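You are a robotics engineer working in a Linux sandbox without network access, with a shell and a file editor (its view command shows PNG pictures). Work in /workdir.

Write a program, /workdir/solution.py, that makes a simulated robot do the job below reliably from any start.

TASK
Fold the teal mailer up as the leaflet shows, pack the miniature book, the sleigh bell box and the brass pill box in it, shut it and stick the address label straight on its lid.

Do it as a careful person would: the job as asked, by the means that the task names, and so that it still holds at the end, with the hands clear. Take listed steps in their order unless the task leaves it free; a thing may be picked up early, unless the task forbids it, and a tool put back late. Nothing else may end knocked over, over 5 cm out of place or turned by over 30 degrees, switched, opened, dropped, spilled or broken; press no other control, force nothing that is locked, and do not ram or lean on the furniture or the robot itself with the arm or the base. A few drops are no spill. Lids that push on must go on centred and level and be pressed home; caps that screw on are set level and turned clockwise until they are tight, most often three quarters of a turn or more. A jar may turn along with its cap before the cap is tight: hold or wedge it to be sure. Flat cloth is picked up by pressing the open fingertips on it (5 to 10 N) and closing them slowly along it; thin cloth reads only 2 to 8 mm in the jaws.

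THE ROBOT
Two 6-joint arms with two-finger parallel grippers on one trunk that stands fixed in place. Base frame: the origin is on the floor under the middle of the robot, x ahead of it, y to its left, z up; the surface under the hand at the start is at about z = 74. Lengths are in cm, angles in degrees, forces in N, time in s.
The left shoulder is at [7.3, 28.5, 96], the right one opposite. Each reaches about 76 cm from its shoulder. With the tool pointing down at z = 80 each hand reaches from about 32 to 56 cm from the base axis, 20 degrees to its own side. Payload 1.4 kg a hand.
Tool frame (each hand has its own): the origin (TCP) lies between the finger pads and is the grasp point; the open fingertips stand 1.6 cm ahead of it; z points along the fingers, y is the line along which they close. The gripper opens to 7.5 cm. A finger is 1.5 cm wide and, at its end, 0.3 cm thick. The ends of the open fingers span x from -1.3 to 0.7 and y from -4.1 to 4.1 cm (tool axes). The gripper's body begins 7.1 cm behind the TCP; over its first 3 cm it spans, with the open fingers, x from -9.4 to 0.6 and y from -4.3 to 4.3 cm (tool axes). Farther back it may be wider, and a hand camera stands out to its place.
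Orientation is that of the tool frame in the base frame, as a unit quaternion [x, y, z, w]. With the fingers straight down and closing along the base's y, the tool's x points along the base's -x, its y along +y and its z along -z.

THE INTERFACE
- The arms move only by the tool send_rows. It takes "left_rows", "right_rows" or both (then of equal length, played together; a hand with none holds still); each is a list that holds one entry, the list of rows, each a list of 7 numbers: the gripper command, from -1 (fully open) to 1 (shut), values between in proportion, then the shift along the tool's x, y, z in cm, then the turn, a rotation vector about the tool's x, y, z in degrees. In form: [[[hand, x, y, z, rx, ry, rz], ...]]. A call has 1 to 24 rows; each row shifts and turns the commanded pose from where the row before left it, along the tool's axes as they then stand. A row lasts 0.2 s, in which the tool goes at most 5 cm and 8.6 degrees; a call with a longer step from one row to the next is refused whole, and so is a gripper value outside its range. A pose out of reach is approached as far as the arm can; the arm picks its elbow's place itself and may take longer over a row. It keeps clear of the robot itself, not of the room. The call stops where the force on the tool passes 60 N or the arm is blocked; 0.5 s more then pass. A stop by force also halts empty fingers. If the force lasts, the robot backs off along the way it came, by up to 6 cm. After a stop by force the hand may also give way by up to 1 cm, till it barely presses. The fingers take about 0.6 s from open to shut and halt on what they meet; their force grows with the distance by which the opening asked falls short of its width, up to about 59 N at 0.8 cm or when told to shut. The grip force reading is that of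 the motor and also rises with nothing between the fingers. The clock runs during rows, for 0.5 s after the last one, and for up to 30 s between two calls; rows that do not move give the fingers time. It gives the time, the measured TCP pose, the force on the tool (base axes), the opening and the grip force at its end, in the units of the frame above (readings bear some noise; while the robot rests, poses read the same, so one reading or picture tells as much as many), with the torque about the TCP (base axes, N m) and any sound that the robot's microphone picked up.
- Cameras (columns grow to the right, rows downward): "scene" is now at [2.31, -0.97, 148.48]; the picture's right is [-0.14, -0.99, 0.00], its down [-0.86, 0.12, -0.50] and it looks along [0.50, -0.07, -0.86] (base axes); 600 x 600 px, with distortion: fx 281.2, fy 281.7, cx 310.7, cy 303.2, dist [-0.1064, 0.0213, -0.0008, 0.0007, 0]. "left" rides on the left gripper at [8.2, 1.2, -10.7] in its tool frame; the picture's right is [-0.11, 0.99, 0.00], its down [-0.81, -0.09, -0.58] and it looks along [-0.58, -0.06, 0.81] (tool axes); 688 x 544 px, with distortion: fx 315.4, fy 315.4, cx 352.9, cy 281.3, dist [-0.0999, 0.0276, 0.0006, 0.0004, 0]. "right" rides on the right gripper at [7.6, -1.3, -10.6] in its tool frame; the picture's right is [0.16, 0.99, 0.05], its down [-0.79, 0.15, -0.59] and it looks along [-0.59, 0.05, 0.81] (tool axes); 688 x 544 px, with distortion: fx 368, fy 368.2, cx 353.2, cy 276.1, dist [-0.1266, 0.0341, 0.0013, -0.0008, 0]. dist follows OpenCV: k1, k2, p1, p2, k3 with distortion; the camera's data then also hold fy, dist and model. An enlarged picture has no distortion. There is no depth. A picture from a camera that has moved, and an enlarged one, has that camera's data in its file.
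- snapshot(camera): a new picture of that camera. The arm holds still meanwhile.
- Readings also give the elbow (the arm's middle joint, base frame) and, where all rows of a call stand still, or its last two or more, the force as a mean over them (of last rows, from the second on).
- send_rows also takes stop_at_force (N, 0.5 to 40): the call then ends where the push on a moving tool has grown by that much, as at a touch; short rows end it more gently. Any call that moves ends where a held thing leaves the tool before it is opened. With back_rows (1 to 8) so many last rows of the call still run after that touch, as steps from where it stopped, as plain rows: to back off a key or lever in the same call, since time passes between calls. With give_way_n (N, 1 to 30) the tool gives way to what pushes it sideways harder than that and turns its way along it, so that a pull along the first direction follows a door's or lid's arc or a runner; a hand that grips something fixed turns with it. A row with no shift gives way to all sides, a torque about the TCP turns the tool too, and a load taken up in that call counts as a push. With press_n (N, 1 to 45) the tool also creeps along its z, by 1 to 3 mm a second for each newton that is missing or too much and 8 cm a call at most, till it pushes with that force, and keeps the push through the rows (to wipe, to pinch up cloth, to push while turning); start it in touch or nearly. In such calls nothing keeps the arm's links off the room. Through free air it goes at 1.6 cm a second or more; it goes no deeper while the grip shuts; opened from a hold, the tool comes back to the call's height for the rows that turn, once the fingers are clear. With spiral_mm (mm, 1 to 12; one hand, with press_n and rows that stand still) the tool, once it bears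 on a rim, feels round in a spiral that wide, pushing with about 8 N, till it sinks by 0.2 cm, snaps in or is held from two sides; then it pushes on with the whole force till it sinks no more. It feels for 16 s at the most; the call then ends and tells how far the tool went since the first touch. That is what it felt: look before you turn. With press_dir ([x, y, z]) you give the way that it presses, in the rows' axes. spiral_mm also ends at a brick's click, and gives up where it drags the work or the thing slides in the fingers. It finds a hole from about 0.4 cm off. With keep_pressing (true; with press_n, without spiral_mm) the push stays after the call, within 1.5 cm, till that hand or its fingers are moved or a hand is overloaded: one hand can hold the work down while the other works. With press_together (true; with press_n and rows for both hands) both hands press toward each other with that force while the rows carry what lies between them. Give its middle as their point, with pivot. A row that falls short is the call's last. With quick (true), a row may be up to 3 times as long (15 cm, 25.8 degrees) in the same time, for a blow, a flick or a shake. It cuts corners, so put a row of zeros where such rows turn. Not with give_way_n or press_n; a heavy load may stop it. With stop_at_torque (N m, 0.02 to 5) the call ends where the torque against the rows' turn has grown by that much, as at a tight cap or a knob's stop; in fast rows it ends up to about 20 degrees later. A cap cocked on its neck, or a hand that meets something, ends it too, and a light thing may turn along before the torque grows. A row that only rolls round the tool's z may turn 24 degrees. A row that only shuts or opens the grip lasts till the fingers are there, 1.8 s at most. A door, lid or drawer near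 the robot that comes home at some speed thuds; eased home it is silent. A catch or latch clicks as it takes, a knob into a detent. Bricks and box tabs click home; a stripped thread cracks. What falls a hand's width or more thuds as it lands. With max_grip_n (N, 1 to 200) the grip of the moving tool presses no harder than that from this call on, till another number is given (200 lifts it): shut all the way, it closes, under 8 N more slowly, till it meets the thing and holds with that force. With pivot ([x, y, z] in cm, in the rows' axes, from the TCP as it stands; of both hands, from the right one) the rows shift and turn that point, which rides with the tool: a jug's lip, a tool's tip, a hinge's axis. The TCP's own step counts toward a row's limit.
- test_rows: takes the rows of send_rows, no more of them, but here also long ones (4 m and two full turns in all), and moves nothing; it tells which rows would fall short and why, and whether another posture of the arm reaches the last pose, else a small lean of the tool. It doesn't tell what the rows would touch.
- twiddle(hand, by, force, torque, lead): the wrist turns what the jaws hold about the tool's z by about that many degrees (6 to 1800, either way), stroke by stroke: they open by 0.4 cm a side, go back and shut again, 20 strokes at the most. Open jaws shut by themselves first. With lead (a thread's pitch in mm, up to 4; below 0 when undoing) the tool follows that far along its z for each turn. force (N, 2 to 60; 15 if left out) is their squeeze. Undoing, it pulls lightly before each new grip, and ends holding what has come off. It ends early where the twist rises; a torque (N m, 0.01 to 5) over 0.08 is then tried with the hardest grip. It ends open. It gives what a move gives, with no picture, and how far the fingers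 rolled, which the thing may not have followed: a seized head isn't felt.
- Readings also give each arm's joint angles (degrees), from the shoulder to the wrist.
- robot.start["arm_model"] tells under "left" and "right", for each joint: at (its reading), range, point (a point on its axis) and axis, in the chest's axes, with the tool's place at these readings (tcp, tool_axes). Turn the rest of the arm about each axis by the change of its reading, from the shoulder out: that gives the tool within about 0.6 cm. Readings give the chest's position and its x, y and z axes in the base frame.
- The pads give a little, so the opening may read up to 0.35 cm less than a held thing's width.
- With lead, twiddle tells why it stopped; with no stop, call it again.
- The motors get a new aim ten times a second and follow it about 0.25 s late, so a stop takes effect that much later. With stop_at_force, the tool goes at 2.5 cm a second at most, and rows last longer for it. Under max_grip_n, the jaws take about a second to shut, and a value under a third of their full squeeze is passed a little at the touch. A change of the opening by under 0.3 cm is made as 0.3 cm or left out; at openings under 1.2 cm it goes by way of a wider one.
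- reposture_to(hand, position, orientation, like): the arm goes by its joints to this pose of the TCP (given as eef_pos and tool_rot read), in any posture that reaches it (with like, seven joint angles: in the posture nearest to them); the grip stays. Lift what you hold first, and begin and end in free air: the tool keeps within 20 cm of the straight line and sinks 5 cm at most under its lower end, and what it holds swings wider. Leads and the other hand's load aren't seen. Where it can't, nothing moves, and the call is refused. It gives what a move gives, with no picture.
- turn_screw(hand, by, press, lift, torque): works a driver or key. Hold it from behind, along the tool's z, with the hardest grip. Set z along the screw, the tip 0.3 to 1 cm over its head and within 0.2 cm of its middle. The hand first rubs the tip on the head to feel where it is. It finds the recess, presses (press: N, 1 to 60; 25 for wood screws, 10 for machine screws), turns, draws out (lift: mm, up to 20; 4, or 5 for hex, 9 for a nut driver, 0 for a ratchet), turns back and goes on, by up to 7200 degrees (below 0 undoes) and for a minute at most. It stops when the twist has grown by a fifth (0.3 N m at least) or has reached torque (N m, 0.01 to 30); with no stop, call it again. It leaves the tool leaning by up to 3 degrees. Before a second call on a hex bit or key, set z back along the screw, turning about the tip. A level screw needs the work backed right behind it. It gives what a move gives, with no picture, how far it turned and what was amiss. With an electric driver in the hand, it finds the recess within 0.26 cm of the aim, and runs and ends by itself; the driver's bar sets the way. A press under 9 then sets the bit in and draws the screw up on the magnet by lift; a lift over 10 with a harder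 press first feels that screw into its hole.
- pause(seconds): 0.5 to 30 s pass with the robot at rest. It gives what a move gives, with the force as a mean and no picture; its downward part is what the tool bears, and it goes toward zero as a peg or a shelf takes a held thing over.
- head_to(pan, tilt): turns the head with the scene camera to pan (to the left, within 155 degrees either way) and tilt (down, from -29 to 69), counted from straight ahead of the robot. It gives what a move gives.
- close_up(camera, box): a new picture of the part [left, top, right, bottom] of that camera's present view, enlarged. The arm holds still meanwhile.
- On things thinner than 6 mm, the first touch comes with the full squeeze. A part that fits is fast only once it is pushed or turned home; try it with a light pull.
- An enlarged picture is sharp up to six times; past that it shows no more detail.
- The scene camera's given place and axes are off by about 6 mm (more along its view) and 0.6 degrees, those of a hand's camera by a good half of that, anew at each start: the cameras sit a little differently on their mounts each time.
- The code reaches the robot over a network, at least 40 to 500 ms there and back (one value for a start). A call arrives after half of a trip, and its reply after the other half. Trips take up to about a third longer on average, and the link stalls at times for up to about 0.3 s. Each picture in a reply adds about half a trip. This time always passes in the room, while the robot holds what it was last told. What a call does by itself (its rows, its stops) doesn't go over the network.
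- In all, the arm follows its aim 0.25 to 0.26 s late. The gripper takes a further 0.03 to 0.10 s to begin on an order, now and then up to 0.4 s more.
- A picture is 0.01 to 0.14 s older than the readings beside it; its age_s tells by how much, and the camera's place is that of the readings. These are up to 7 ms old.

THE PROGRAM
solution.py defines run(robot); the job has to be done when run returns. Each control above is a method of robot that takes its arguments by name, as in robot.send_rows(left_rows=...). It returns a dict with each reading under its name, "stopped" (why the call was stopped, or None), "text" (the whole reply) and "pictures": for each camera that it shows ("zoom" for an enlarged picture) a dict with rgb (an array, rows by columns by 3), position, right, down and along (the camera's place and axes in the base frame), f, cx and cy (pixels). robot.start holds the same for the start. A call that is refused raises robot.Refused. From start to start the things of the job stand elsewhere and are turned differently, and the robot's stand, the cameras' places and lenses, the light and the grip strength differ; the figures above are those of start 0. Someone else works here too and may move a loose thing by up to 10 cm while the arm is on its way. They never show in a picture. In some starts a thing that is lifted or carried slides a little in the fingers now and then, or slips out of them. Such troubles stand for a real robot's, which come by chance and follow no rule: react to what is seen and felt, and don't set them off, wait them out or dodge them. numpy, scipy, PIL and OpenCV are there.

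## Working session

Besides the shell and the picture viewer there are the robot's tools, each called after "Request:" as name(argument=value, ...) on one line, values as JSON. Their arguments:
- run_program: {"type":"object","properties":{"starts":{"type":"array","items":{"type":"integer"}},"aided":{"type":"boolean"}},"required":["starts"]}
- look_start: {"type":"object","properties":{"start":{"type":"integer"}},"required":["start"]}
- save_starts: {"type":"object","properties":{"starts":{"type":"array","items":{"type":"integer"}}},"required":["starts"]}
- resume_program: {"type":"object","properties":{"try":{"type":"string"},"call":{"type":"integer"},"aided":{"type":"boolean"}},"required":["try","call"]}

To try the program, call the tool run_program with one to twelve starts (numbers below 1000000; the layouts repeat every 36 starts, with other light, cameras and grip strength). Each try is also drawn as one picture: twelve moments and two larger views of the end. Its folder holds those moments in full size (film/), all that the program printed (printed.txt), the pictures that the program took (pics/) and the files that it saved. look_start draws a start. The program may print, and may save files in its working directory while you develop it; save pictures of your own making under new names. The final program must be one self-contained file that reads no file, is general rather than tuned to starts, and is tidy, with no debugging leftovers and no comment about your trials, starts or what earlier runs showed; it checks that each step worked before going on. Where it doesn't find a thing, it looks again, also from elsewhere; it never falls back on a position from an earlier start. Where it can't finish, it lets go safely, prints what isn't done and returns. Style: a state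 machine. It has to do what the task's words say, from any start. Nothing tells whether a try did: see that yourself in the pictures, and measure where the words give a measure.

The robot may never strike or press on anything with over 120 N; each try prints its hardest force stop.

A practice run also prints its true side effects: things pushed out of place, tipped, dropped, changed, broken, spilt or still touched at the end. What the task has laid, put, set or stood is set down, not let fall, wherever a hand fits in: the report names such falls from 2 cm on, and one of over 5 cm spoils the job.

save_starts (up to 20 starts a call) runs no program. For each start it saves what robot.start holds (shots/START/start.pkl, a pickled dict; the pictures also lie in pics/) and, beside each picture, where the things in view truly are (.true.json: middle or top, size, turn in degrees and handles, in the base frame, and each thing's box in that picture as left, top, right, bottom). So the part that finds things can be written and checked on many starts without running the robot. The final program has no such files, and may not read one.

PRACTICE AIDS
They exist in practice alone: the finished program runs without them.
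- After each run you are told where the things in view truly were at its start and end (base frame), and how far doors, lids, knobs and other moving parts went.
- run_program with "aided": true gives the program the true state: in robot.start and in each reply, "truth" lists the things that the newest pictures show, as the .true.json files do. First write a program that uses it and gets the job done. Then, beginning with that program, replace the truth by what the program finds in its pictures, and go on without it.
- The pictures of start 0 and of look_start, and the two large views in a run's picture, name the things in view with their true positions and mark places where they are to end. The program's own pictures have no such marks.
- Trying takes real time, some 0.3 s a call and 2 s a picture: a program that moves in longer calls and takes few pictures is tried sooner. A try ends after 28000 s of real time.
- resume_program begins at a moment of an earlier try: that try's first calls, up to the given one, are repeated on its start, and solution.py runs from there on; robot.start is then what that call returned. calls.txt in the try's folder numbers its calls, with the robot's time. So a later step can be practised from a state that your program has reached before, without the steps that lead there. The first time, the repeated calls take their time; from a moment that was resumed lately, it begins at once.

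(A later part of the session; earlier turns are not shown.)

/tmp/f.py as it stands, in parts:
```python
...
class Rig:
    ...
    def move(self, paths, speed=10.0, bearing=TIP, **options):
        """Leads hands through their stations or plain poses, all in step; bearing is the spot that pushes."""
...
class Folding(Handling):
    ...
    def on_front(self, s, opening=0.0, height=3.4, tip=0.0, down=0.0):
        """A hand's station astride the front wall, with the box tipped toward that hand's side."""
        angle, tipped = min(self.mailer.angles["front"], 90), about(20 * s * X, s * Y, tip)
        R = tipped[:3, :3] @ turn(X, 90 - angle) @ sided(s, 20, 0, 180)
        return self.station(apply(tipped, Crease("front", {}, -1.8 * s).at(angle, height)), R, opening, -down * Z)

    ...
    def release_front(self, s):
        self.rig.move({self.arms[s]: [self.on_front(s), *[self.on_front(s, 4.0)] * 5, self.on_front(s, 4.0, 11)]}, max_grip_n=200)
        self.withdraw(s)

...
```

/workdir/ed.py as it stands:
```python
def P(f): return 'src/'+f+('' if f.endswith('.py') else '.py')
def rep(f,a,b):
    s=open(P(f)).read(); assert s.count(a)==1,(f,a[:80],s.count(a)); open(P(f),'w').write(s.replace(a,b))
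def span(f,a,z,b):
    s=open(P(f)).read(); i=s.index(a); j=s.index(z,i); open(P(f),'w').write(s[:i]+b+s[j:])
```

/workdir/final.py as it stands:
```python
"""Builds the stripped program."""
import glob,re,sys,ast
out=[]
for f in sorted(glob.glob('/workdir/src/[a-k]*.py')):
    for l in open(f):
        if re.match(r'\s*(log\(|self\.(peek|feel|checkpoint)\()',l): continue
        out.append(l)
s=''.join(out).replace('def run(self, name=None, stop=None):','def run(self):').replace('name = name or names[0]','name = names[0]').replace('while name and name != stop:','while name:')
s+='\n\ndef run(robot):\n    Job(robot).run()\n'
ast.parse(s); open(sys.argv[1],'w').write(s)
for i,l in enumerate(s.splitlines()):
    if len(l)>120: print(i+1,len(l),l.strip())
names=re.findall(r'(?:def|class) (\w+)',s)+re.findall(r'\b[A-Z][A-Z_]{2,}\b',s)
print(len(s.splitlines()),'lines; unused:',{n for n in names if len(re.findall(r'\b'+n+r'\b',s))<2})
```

```bash
cd /workdir && cat > e.py <<'EOF'
from ed import *
rep('g_fold.py','''        self.rig.move({self.arms[s]: [self.on_front(s), *[self.on_front(s, 4.0)] * 5, self.on_front(s, 4.0, 11)]}, max_grip_n=200)
''','''        away = [self.on_front(s), *[self.on_front(s, 4.0)] * 5, self.on_front(s, 4.0, 11)]
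        self.rig.move({self.arms[s]: away}, max_grip_n=200)
''')
EOF
python3 e.py; python3 final.py /tmp/f.py; sed -n 1,620p /tmp/f.py
```

```text
2231 lines; unused: {'INTER_LINEAR', 'BORDER_REPLICATE', 'TM_CCORR', 'RETR_EXTERNAL', 'CHAIN_APPROX_SIMPLE', 'MORPH_OPEN', 'MORPH_CLOSE'}
"""Folds a teal mailer, packs three things in it, shuts it and sticks the address label on its lid.

A model of the mailer's cut pattern is fitted to the pictures. It tells where the mailer lies and how far each
crease is folded, and it serves as the target against which both arms are calibrated. All hand poses are planned
in the mailer's frame; forces come from commanding the soft joints beyond those poses. Job is the state machine.

Lengths are in cm, angles in degrees and forces in N. A side s is -1 for the left and 1 for the right.
"""
import math
import re
from collections import namedtuple
from contextlib import suppress
from functools import partial
from itertools import product

import cv2
import numpy as np
from scipy.spatial.transform import Rotation

HANDS = ("left", "right")
X, Y, Z = np.eye(3)


# ---- Geometry --------------------------------------------------------------------------------------------------------

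def unit(v):
    v = np.asarray(v, float)
    return v / np.linalg.norm(v)


def turn(axis, degrees):
    return cv2.Rodrigues(np.radians(degrees) * np.asarray(axis, float))[0]


def rotvec(R):
    return np.degrees(Rotation.from_matrix(R[:3, :3]).as_rotvec())


def pose(R=np.eye(3), p=(0, 0, 0)):
    T = np.eye(4)
    T[:3, :3], T[:3, 3] = R, p
    return T


def inv(T):
    return pose(T[:3, :3].T, -T[:3, :3].T @ T[:3, 3])


def apply(T, points):
    return np.asarray(points, float) @ T[:3, :3].T + T[:3, 3]


def about(point, axis, degrees):
    """The motion that turns about an axis through a point."""
    R = turn(axis, degrees)
    return pose(R, point - R @ np.asarray(point, float))


def twist(x, centre=np.zeros(3)):
    """The motion for a shift x[:3] and a rotation vector x[3:] about a centre."""
    return pose(p=x[:3]) @ about(centre, x[3:], 1.0)


def block(xs, ys, zs):
    return np.array(list(product(xs, ys, zs)), float)


def between(A, B, share):
    return pose(A[:3, :3] @ turn(rotvec(inv(A) @ B), share), A[:3, 3] + share * (B[:3, 3] - A[:3, 3]))


def apart(A, B):
    """The distance and the angle between two poses."""
    return np.linalg.norm(A[:3, 3] - B[:3, 3]), np.linalg.norm(rotvec(inv(A) @ B))


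def polar(size, degrees):
    return size * np.array([math.cos(math.radians(degrees)), math.sin(math.radians(degrees))])


# ---- Kinematics ------------------------------------------------------------------------------------------------------

DOWN = np.diag([-1.0, 1.0, -1.0])


class Kinematics:
    """One arm's chain (a swivel, three pitch joints, a side tilt, a roll), sized from the robot's model."""

    def __init__(self, start, hand):
        model = start["arm_model"][hand]
        used = [i for i, (low, high) in enumerate(model["range"]) if high > low]
        points = np.array(model["point"])[used] + start["chest position"]
        at, tilt_axis = np.array(model["at"])[used], unit(model["axis"][used[4]])
        self.range = np.array(model["range"])[used]
        self.range[4] -= self.range[4].mean()
        self.base = np.r_[points[0, :2], points[1, 2]]
        wrist = points[4] + tilt_axis * ((points[3] - points[4]) @ tilt_axis)
        self.lengths = np.linalg.norm(np.diff([self.base, *points[1:4], wrist], axis=0), axis=1)
        self.crook = np.degrees(np.arccos(unit(points[3] - points[2])[2])) - at[1] - at[2]
        self.wrist = np.array(model["tool_axes"]) @ (wrist - model["tcp"] - start["chest position"])

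    def chain(self, q):
        """The tool's pose, and a point and the direction of each joint's axis."""
        swivel = turn(Z, q[0])
        pitches = np.radians([90, q[1], q[1] + q[2] + self.crook, q[1] + q[2] + q[3]])
        links = self.lengths[:, None] * (np.outer(np.sin(pitches), swivel[:, 0]) + np.outer(np.cos(pitches), Z))
        joints = self.base + np.cumsum(links, axis=0)
        R = swivel @ turn(Y, q[1] + q[2] + q[3]) @ turn(X, q[4])
        axes = np.array([Z, swivel[:, 1], swivel[:, 1], swivel[:, 1], R[:, 0], R[:, 2]])
        R = R @ turn(Z, q[5])
        return pose(R, joints[3] - R @ self.wrist), np.array([self.base, *joints, joints[3]]), axes

    def solve(self, T, zeros=0.0):
        """Joint angles for a pose, and their least distance from a joint's end (negative out of reach)."""
        wrist = apply(T, self.wrist) - self.base
        swivel = math.degrees(math.atan2(wrist[1], wrist[0]))
        R = turn(Z, -swivel) @ T[:3, :3]
        pitch = math.pi - math.atan2(R[0, 2], -R[2, 2])
        tilt = -math.asin(max(-1.0, min(1.0, R[1, 2])))
        roll = math.atan2(R[1, 0], R[1, 1])
        offset, upper, fore, neck = self.lengths
        out = math.hypot(wrist[0], wrist[1]) - offset - neck * math.sin(pitch)
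        up = wrist[2] - neck * math.cos(pitch)
        stretch = (out * out + up * up - upper * upper - fore * fore) / (2 * upper * fore)
        elbow = math.acos(max(-1.0, min(1.0, stretch)))
        shoulder = math.atan2(out, up) - math.atan2(fore * math.sin(elbow), upper + fore * math.cos(elbow))
        elbow -= math.radians(self.crook)
        q = np.r_[swivel, np.degrees([shoulder, elbow, pitch - shoulder - elbow, tilt, roll])] - zeros
        spare = min((q - self.range[:, 0]).min(), (self.range[:, 1] - q).min(), 200 * (1 - abs(stretch)))
        return q, spare


# ---- The cut pattern -------------------------------------------------------------------------------------------------

# The mailer's frame: x to its right, y toward the lid, z up from the table under its floor.
CARD = 0.3
HALF_LONG, HALF_WIDE, HIGH = 9.82, 5.9, 6.31
EAR_X, WING_X, WING, ROLL = 9.49, 8.72, 5.33, 0.67
LID_Y, TUCK_Y = 12.23, 23.66


def mirrored(points, sx=1, sy=1):
    return [(sx * x, sy * y) for x, y in points]


def cut_pattern():
    """Each panel's parent, a point on its crease, the way it extends, and its outline."""
    def across(points):
        return points + mirrored(points, sx=-1)[::-1]

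    def along(points):
        return points + mirrored(points, sy=-1)[::-1]

    top, inner = HALF_LONG + HIGH, HALF_LONG + HIGH + ROLL
    ear = [(EAR_X, 6.3), (14.5, 6.3), (14.9, 6.7), (14.9, 10.4), (12.42, 11.76), (EAR_X, 11.93)]
    wing = [(WING_X, 12.47), (9.55, 12.6), (10.4, 12.97), (11.2, 13.55), (12.1, 14.45), (13.05, 15.7),
            (14.05, 17.27), (14.05, 21.1), (WING_X, 22.95)]
    panels = {
        "floor": (None, (0, 0), Y, across([(HALF_LONG, -HALF_WIDE), (HALF_LONG, HALF_WIDE)])),
        "front": ("floor", (0, -HALF_WIDE), -Y,
                  across([(0.3, -11.1), (0.85, -11.5), (1.05, -12.14), (EAR_X, -12.14), (EAR_X, -HALF_WIDE)])),
        "back": ("floor", (0, HALF_WIDE), Y, across([(EAR_X, HALF_WIDE), (EAR_X, LID_Y)])),
        "lid": ("back", (0, LID_Y), Y, across([(WING_X, LID_Y), (WING_X, TUCK_Y)])),
        "tuck": ("lid", (0, TUCK_Y), Y,
                 across([(8.22, TUCK_Y), (8.22, 26.95), (8.04, 27.87), (7.52, 28.65), (6.74, 29.17), (5.82, 29.35)])),
    }
    for s in (-1, 1):
        panels["outer", s] = ("floor", (s * HALF_LONG, 0), s * X,
                              mirrored(along([(HALF_LONG, HALF_WIDE), (10.4, 6.05), (top, 6.05)]), s))
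        panels["top", s] = (("outer", s), (s * top, 0), s * X, mirrored(along([(top, 5.63), (inner, 5.61)]), s))
        panels["inner", s] = (("top", s), (s * inner, 0), s * X, mirrored(along([(inner, 5.61), (22.8, 5.33)]), s))
        panels["front ear", s] = ("front", (s * EAR_X, 0), s * X, mirrored(ear, s, -1))
        panels["back ear", s] = ("back", (s * EAR_X, 0), s * X, mirrored(ear, s))
        panels["wing", s] = ("lid", (s * WING_X, 0), s * X, mirrored(wing, s))
    return panels


PANELS = cut_pattern()
SLOTS = [mirrored([(8.88, 1.86), (9.36, 1.86), (9.36, 4.33), (8.88, 4.33)], sx, sy)
         for sx in (-1, 1) for sy in (-1, 1)]


def folded(angles):
    """For each panel, the motion that takes it from the flat blank to its folded place."""
    places = {}
    for name, (parent, crease, outward, _) in PANELS.items():
        places[name] = np.eye(4) if parent is None else places[parent] @ about(
            np.array([*crease, CARD / 2]), (outward[1], -outward[0], 0), angles.get(name, 0.0))
    return places


# ---- Pictures --------------------------------------------------------------------------------------------------------

class Picture:
    """A picture with its camera's lens and pose."""

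    def __init__(self, data):
        self.rgb = np.asarray(data["rgb"])
        axes = Rotation.from_matrix(np.array([data["right"], data["down"], data["along"]]).T).as_matrix()
        self.T = pose(axes, data["position"])
        self.focal = np.array([data["f"], data.get("fy", data["f"])])
        self.centre = np.array([data["cx"], data["cy"]])
        self.dist = np.array(data.get("dist", np.zeros(5)), float)
        self.hidden = np.zeros(self.rgb.shape[:2], np.uint8)

    def hide(self, solids):
        """Marks the pixels that convex solids cover, each given by its corners."""
        for corners in solids:
            local = apply(inv(self.T), corners)
            local = local[local[:, 2] > 0.2 * np.linalg.norm(local, axis=1)]
            if len(local) > 2:
                cv2.fillConvexPoly(self.hidden, cv2.convexHull(self.pixels(local).astype(np.int32)), 1)

    def pixels(self, points):
        """Pixels of points that are given in the camera's own frame."""
        depth = np.maximum(points[..., 2], 0.05)
        x, y = points[..., 0] / depth, points[..., 1] / depth
        k1, k2, p1, p2, _ = self.dist
        r = np.minimum(x * x + y * y, 4.0)
        gain = 1 + k1 * r + k2 * r * r
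        bent = np.stack([x * gain + 2 * p1 * x * y + p2 * (r + 2 * x * x),
                         y * gain + 2 * p2 * x * y + p1 * (r + 2 * y * y)], -1)
        return np.clip(bent * self.focal + self.centre, -2e4, 2e4)

    def project(self, points):
        return self.pixels(apply(inv(self.T), points))

    def rays(self, pixels):
        flat = (np.asarray(pixels, float).reshape(-1, 1, 2) - self.centre) / self.focal
        flat = cv2.undistortPoints(flat, np.eye(3), self.dist).reshape(-1, 2)
        return np.c_[flat, np.ones(len(flat))] @ self.T[:3, :3].T

    def on_level(self, points, z):
        """Where the lines of sight through points meet a level."""
        rays = points - self.T[:3, 3]
        return self.T[:3, 3] + rays * ((z - self.T[2, 3]) / rays[:, 2:])

    def shows(self, pixels, margin=2):
        size = np.array(self.rgb.shape[1::-1])
        cells = np.clip(np.round(pixels), 0, size - 1).astype(int)
        return (((pixels >= margin) & (pixels <= size - 1 - margin)).all(-1)
                & (self.hidden[cells[..., 1], cells[..., 0]] == 0))


def sample(image, pixels):
    pixels = pixels.astype(np.float32)
    return cv2.remap(image, pixels[..., 0], pixels[..., 1], cv2.INTER_LINEAR, borderMode=cv2.BORDER_REPLICATE)


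# ---- Arms and their moves --------------------------------------------------------------------------------------------

class Trouble(Exception):
    """A step of the job cannot be carried out."""


OPEN = 7.5
FRICTION_LAG = np.array([0.14, 0.33, 0.27, 0.2, 0.3, 0.3])
JOINT_STIFFNESS = np.array([78.0, 78.0, 78.0, 11.0, 11.0, 11.0])
# Spots of the hand in its tool frame.
TIP, FLANK, PALM = np.array([(0.1, 0.0, 1.6), (-1.6, 0.0, 0.9), (0.6, 0.0, -7.1)])
MID_POSTURE = np.array([0.0, 30.0, 100.0, 35.0, 0.0, 0.0])
# Spreads of an arm's errors: joint zeros, gains and bends, swivel play, link lengths, base, camera aim.
ARM_SPREAD = np.repeat([2.5, 0.25, 0.2, 0.15, 0.23, 0.9, 0.8, 0.3], [6, 6, 6, 1, 4, 3, 3, 3])


class Boxes:
    """Obstacles, each given by a frame and the corners that it bounds."""

    def __init__(self, boxes):
        self.frames = np.array([inv(frame) for frame, _ in boxes])
        self.low, self.high = (np.array([[bound(corners, 0)] for _, corners in boxes]) for bound in (np.min, np.max))

    def gaps(self, points):
        """Each point's distance from the nearest box, negative inside."""
        local = points @ self.frames[:, :3, :3].transpose(0, 2, 1) + self.frames[:, None, :3, 3]
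        beyond = np.maximum(self.low - local, local - self.high)
        return (np.linalg.norm(np.maximum(beyond, 0), axis=2) + np.minimum(beyond.max(2), 0)).min(0)


CHEST = Boxes([(np.eye(4), block((-12, 15), (-42, 42), (79, 84))), (np.eye(4), block((-12, 10), (-7, 7), (84, 150))),
               *((pose(p=(6, y, 84)), block((-5, 5), (-5, 5), (0, 16))) for y in (-30, 30))])
# Shifts of the hand at the start and at the end of a swing.
DETOURS = sorted(product((0 * Z, 8 * Z, 15 * Z, 8 * X, 8 * Z - 7 * X), repeat=2), key=lambda pair: np.abs(pair).sum())

# A hand's pose, its opening (None keeps it) and the force in newtons that its fingertips exert there.
Station = namedtuple("Station", "pose opening push", defaults=(None, (0.0, 0.0, 0.0)))


class Arm:
    """An arm's readings and command, and the calibration that links them to the hand's true pose."""

    def __init__(self, start, name):
        self.name, self.side = name, 1 if name == "right" else -1
        self.kinematics = Kinematics(start, name)
        self.read(start)
        self.command, self.grip, self.adrift = self.reading, self.opening, True
        self.given_mount = inv(self.reading) @ Picture(start["pictures"][name]).T
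        self.camera_at = self.given_mount[:3, 3]
        self.errors, self.lead = np.zeros(len(ARM_SPREAD)), np.zeros(6)
        self.sightings = []
        self.aim, self.push = self.pose(), np.zeros(3)

    def read(self, reply):
        self.reading = pose(Rotation.from_quat(reply[self.name + "_tool_rot"]).as_matrix(),
                            reply[self.name + "_eef_pos"])
        self.opening = reply[self.name + "_opening"]

    def mount(self):
        return pose(self.given_mount[:3, :3] @ turn(self.errors[29:], 1.0), self.camera_at)

    def model(self, q, play, slopes=False):
        """The true tool pose at these joint readings, and if asked how it changes with the errors."""
        e = self.errors
        swing = (q - MID_POSTURE - [35 * self.side, 0, 0, 0, 0, 0]) / [50, 50, 50, 50, 50, 80]
        T, points, axes = self.kinematics.chain(
            q + e[:6] + e[6:12] * swing + e[12:18] * swing ** 2 + np.eye(6)[0] * e[18] * play)
        links = np.diff(points[:5], axis=0) / self.kinematics.lengths[:, None]
        T = twist(e[23:29], points[0]) @ pose(p=e[19:23] @ links) @ T
        if not slopes:
            return T
        camera = T @ self.mount()
        joints = np.c_[np.radians(np.cross(axes, camera[:3, 3] - points)), axes]
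        base = np.c_[np.radians(np.cross(np.eye(3), camera[:3, 3] - points[0])), np.eye(3)]
        return T, np.vstack([joints, joints * swing[:, None], joints * swing[:, None] ** 2, joints[0] * play,
                             np.c_[links, 0 * links], np.eye(6)[:3], base,
                             np.c_[np.zeros((3, 3)), camera[:3, :3].T]]).T

    def play(self):
< truncated lines 330-343 >
...                                           @ inv(self.model(q, self.play())) @ T, self.errors[:6])
        return q, spare

    def within_reach(self, T, spot=TIP, spare=3.0, most=20):
        """The pose, leaned toward the shoulder and rolled about a spot of the hand as far as the joints need."""
        point = apply(T, spot)
        axis = unit(np.cross(point - self.kinematics.base, Z))
        for lean in range(most):
            option = about(point, axis, lean) @ T
            q, left = self.joints_for(option)
            excess = abs(q[5]) + spare + 0.5 - self.kinematics.range[5, 1]
            if 0 < excess < 15:
                option = option @ about(spot, Z, -excess * np.sign(q[5]))
                left = self.joints_for(option)[1]
            if left >= spare:
                return option
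        return T

    def give(self, q, spot=TIP):
        """By how many degrees each joint yields to a newton at a spot of the hand, along each axis."""
        T, points, axes = self.kinematics.chain(q)
        return np.degrees(np.cross(axes, apply(T, spot) - points) / 100 / JOINT_STIFFNESS[:, None])

    def pushing(self):
        """The force that the fingertips exert, from how far the joints lag behind their command."""
        q, wanted = (self.kinematics.solve(T)[0] for T in (self.reading, self.command))
        return np.linalg.lstsq(self.give(q), wanted - self.lead - q, rcond=None)[0]

    def solids(self):
        """Convex hulls around the arm; the first five, the gripper, show in its own camera."""
        T, half = self.pose(), self.opening / 2
        parts = [block((-9.7, 0.9), (-4.6, 4.6), (-10.5, -6.8))]
        for s in (-1, 1):
            parts += [np.vstack([block((-0.6, 0.8), (half - 0.15, half + 0.45), (1.75,)),
                                 block((-6.5, 0.9), (half - 0.15, half + 2.2), (-4.4,))]) * [1, s, 1],
                      block((-9.6, 0.9), (half - 0.15, half + 2.4), (-7, -4.2)) * [1, s, 1]]
        parts += [block((-8, -1), (-3.5, 3.5), (-20, -10)),
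                  np.vstack([block((-1, 0), (-1.2, 1.2), (-13, -10)),
                             self.camera_at + block((-2, 3), (-2.3, 2.3), (-3.5, 1))])]
        joints, cube = self.kinematics.chain(self.kinematics.solve(T)[0])[1], block(*[(-4, 4)] * 3)
        return [apply(T, part) for part in parts] + [np.vstack([a + cube, b + cube])
                                                     for a, b in zip(joints[1:4], joints[2:5])]

    def gaps(self, q, opening, obstacles):
        """About how many cm a posture keeps from the joints' ends, and each part from the chest and obstacles."""
        def balls(T, joints):
            return np.vstack([joints[2:5], (joints[2] + joints[3]) / 2, apply(T, parts)])

        parts = np.vstack([self.camera_at, block((-8, -4.4, -1), (-3.5, 3.5), (-8,)),
                           *(block((x,), (-opening / 2, opening / 2), (z,)) for x, z in ((-1.5, -3), (0, 1)))])
        radii = np.repeat([4, 2, 0.6], [4, 9, 2])
        true = balls(self.at(q), self.kinematics.chain(q + self.errors[:6])[1])
        chest = np.minimum(CHEST.gaps(true), CHEST.gaps(balls(*self.kinematics.chain(q)[:2]))) - 1.5
        nearest = np.minimum(obstacles.gaps(true), chest)
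        return np.r_[((self.kinematics.range - q[:, None]) * [-1, 1]).min() / 3, nearest - radii]

    def room(self, T, obstacles):
        """The least of those gaps at a pose, the fingers' apart."""
        q, spare = self.joints_for(T)
        return min(spare / 3, self.gaps(q, OPEN, obstacles)[:-4].min())

    def camera_room(self, station):
        """How far the camera keeps from the chest in the pose that is commanded to get a station's push."""
        q = self.joints_for(station.pose)[0]
        return CHEST.gaps(apply(self.kinematics.chain(q + self.give(q) @ station.push)[0], [self.camera_at]))[0] - 4

    def way(self, end, opening, obstacles, speed):
        """Postures, a row apart, that lead to an end posture directly or else by the freest detour."""
        start, best = self.joints_for(self.aim)[0], None
        wanted = np.minimum(np.minimum(self.gaps(start, opening, obstacles), self.gaps(end, opening, obstacles)), 2.5)
        for first, last in DETOURS:
            marks = [start, *(self.joints_for(pose(p=shift) @ self.at(q))[0]
                              for shift, q in ((first, start), (last, end)) if np.any(shift)), end]
            postures = []
            for a, b in zip(marks, marks[1:]):
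                poses = [self.at(q) for q in np.linspace(a, b, 5)]
                rows = 4 * max(max(np.divide(apart(A, B), (0.2 * speed, 7.6))) for A, B in zip(poses, poses[1:]))
                postures += [*np.linspace(a, b, max(1, math.ceil(rows)) + 1)[1:]]
            lack = max((wanted - self.gaps(q, opening, obstacles)).max() for q in postures)
            if best is None or lack < best[0] - 0.3:
                best = lack, postures
            if best[0] < 0.6:
                break
        return best[1]

    def calibrate(self):
        """Fits the errors to the camera poses that were measured against the mailer."""
        for _ in range(5):
            H, g = np.diag(ARM_SPREAD ** -2.0), -self.errors / ARM_SPREAD ** 2
            for q, play, seen, spread in self.sightings:
                T, J = self.model(q, play, slopes=True)
                camera = T @ self.mount()
                miss = np.r_[seen[:3, 3] - camera[:3, 3], rotvec(seen @ inv(camera))]
                weight = np.linalg.inv(spread + 0.08 ** 2 * np.eye(6))
                H, g = H + J.T @ weight @ J, g + J.T @ weight @ miss
            self.errors = self.errors + np.linalg.solve(H, g)


class Rig:
    """Moves the hands along paths of true poses and takes pictures."""

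    def __init__(self, robot):
        self.robot = robot
        self.left, self.right = (Arm(robot.start, name) for name in HANDS)
        self.arms = {-1: self.left, 1: self.right}
        self.scene_mount = np.eye(4)
        self.clicks = 0

    def take(self, reply):
        for arm in self.arms.values():
            arm.read(reply)
        self.clicks += reply["text"].count("click")
        return reply

    def wait(self, seconds=0.5):
        self.take(self.robot.pause(seconds=seconds))

    def move(self, paths, speed=10.0, bearing=TIP, **options):
        """Leads hands through their stations or plain poses, all in step; bearing is the spot that pushes."""
        tracks = {arm: [Station(arm.aim, arm.grip, arm.push)] for arm in paths}
        for stations in zip(*paths.values()):
            legs = {}
            for arm, station in zip(paths, stations):
                start, (T, opening, push) = tracks[arm][-1], station if isinstance(station, tuple) else Station(station)
                legs[arm] = (start, Station(T, start.opening if opening is None else opening, np.array(push, float)))
            rows = max(max(np.divide((*apart(a.pose, b.pose), np.linalg.norm(a.push - b.push)),
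                                     (0.2 * speed, min(7.0, 2.5 + 0.5 * speed), 2.5))) for a, b in legs.values())
            rows = max(1, math.ceil(rows - 0.02))
            for arm, (a, b) in legs.items():
                tracks[arm] += [Station(between(a.pose, b.pose, share), a.opening + share * (b.opening - a.opening),
                                        a.push + share * (b.push - a.push)) for share in np.arange(1, rows + 1) / rows]
        return self.follow({arm: track[1:] for arm, track in tracks.items()}, bearing, **options)

    def follow(self, tracks, bearing=TIP, **options):
        """Sends tracks of stations that lie a row apart, once all of them are known to be within reach."""
        tracks = {arm: [Station(arm.within_reach(T), *rest) for T, *rest in track] for arm, track in tracks.items()}
        joints = {arm: [arm.joints_for(T) for T, _, _ in [Station(arm.aim)] + track] for arm, track in tracks.items()}
        for arm, postures in joints.items():
            worst = min(postures[1:], key=lambda posture: posture[1])
            if worst[1] < 0.5:
                raise Trouble(f"the {arm.name} hand cannot reach along its path (joints {worst[0].round()})")
        first = 0
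        while first < len(next(iter(tracks.values()))):
            rows = {arm.name + "_rows": [[self.row(arm, track[k], joints[arm][k][0], joints[arm][k + 1][0], bearing)
                                          for k in range(first, min(first + 24, len(track)))]]
                    for arm, track in tracks.items()}
            idle = {arm: arm.reading for arm in self.arms.values() if arm not in tracks}
            reply = self.take(self.robot.send_rows(**rows, **options))
            # A thing that leaves the fingers, or a pose that is barely missed, only interrupts the move.
            hitch = re.search(r"row (\d+).*(held thing left|short by 0\.\d cm and [0-3]\.)", reply["text"])
            first += int(hitch[1]) if hitch else 24
            if reply["stopped"] or "out of reach" in reply["text"]:
                # A stop sets the commanded poses of both hands to the measured ones.
                for arm in self.arms.values() if reply["stopped"] else tracks:
                    arm.command, arm.adrift = idle.get(arm, arm.reading), True
                    if not hitch:
                        arm.aim, arm.push = arm.pose(), np.zeros(3)
                if not hitch:
                    raise Trouble(f"a move was cut short ({reply['stopped'] or 'out of reach'})")
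                for arm in idle:
                    self.follow({arm: [Station(arm.aim, arm.grip, arm.push)] * 2})

    def anchor(self, arm):
        """Gives a resting arm its commanded pose anew, since a stopped call leaves that pose in doubt."""
        self.take(self.robot.reposture_to(hand=arm.name, position=arm.command[:3, 3].tolist(),
                                          orientation=Rotation.from_matrix(arm.command[:3, :3]).as_quat().tolist()))
        arm.adrift = False

    @staticmethod
    def row(arm, station, before, after, bearing):
        """The row for one step; each joint's command leads by what friction and the push hold it back."""
        arm.aim, arm.grip, arm.push = station
        arm.lead = np.clip(arm.lead + after - before, -FRICTION_LAG, FRICTION_LAG)
        command = arm.kinematics.chain(after + arm.lead + arm.give(after, bearing) @ arm.push)[0]
        step = inv(arm.command) @ command
        shift, spin = step[:3, 3], rotvec(step)
        share = 1 / max(1.0, np.linalg.norm(shift) / 4.9, np.linalg.norm(spin) / 8.5)
        arm.command = arm.command @ pose(turn(spin, share), shift * share)
        return [float(v) for v in (np.clip(1 - 2 * arm.grip / OPEN, -1, 1), *shift * share, *spin * share)]

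    def picture(self, arm=None, box=None):
        """A picture from a hand's camera or the head's, with the camera's calibrated pose."""
        name = arm.name if arm else "scene"
        if box is None:
            picture = Picture(self.robot.snapshot(camera=name)["pictures"][name])
        else:
            picture = Picture(self.robot.close_up(camera=name, box=[int(v) for v in box])["pictures"]["zoom"])
        picture.arm = arm
        if arm:
            arm.reading = picture.T @ inv(arm.given_mount)
            picture.T = arm.pose() @ arm.mount()
        else:
            picture.T = picture.T @ self.scene_mount
        for other in self.arms.values():
            picture.hide(other.solids()[:5] if other is arm else other.solids())
        return picture


# ---- Measuring the mailer --------------------------------------------------------------------------------------------

NAMES = list(PANELS)
OUTLINES = [np.array([(x, y, CARD / 2) for x, y in panel[3]]) for panel in PANELS.values()]
PATTERN_SCALE, PATTERN_CORNER = 20, np.array([-24.0, -13.0])


def pattern_map():
    """The flat blank as a raster that holds each spot's panel number."""
    raster = np.full((44 * PATTERN_SCALE, 48 * PATTERN_SCALE), -1, np.int16)
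    for k, outline in [*enumerate(panel[3] for panel in PANELS.values()), *((-1, slot) for slot in SLOTS)]:
        cv2.fillPoly(raster, [np.round((outline - PATTERN_CORNER) * PATTERN_SCALE).astype(np.int32)], k)
    return raster


PATTERN = pattern_map()


def panel_at(points):
    cells = np.round((np.clip(points[..., :2], -99, 99) - PATTERN_CORNER) * PATTERN_SCALE).astype(int)
    return PATTERN[np.clip(cells[..., 1], 0, len(PATTERN) - 1), np.clip(cells[..., 0], 0, PATTERN.shape[1] - 1)]


def edge_samples():
    """Points along every panel's rim: place, outward direction, panel, and the panel beyond it or -1."""
    rows = []
    for k, outline, sense in ([(k, panel[3], 1) for k, panel in enumerate(PANELS.values())]
                              + [(0, slot, -1) for slot in SLOTS]):
        outline = np.array(outline, float)
        sense *= np.sign(cv2.contourArea(outline.astype(np.float32), True))
        for a, b in zip(outline, np.roll(outline, -1, 0)):
            count = max(1, int(np.linalg.norm(b - a) / 0.45))
            outward = sense * unit([b[1] - a[1], a[0] - b[0]])
            rows += [[*(a + (b - a) * (i + 0.5) / count), CARD / 2, *outward, 0, k] for i in range(count)]
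    rows = np.array(rows)
    return rows[:, :3], rows[:, 3:6], rows[:, 6].astype(int), panel_at(rows[:, :3] + 0.12 * rows[:, 3:6])


RIM, RIM_OUT, RIM_PANEL, RIM_BEYOND = edge_samples()


def carried_by(name):
    """Which panels turn along with this one."""
    def hangs_on(other):
        return other is not None and (other == name or hangs_on(PANELS[other][0]))
    return np.array([hangs_on(other) for other in NAMES])


def teal_of(picture):
    """How teal each pixel is: in grey levels, and as a share of its brightness."""
    if not hasattr(picture, "teal"):
        image = cv2.GaussianBlur(picture.rgb.astype(np.float32), (0, 0), 0.7)
        red, green, blue = image.transpose(2, 0, 1)
        level = (green + blue) / 2 - red
        share = (level - np.maximum(np.abs(green - blue) - 0.6 * level, 0)) / ((green + blue) / 2 + 8)
        picture.teal = np.dstack([level, share, red])
    return picture.teal


class Mailer:
    """Where the mailer lies and how far each crease is folded."""

    def __init__(self, T):
        self.T, self.angles = T, {name: 0.0 for name in NAMES[1:]}

    def places(self, angles=None):
        return np.array([self.T @ place for place in folded({**self.angles, **(angles or {})}).values()])


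def first_hit(places, eye, points):
    """The share of the way from the eye to each point at which a panel is met first."""
    nearest = np.full(len(points), np.inf)
    for k, place in enumerate(places):
        back = inv(place)
        start, ends = apply(back, eye), apply(back, points)
        for face in (0.0, CARD):
            share = (face - start[2]) / (ends[:, 2] - start[2] + 1e-9)
            hit = (panel_at(start + share[:, None] * (ends - start)) == k) & (share > 0)
            nearest = np.where(hit, np.minimum(nearest, share), nearest)
    return nearest
```

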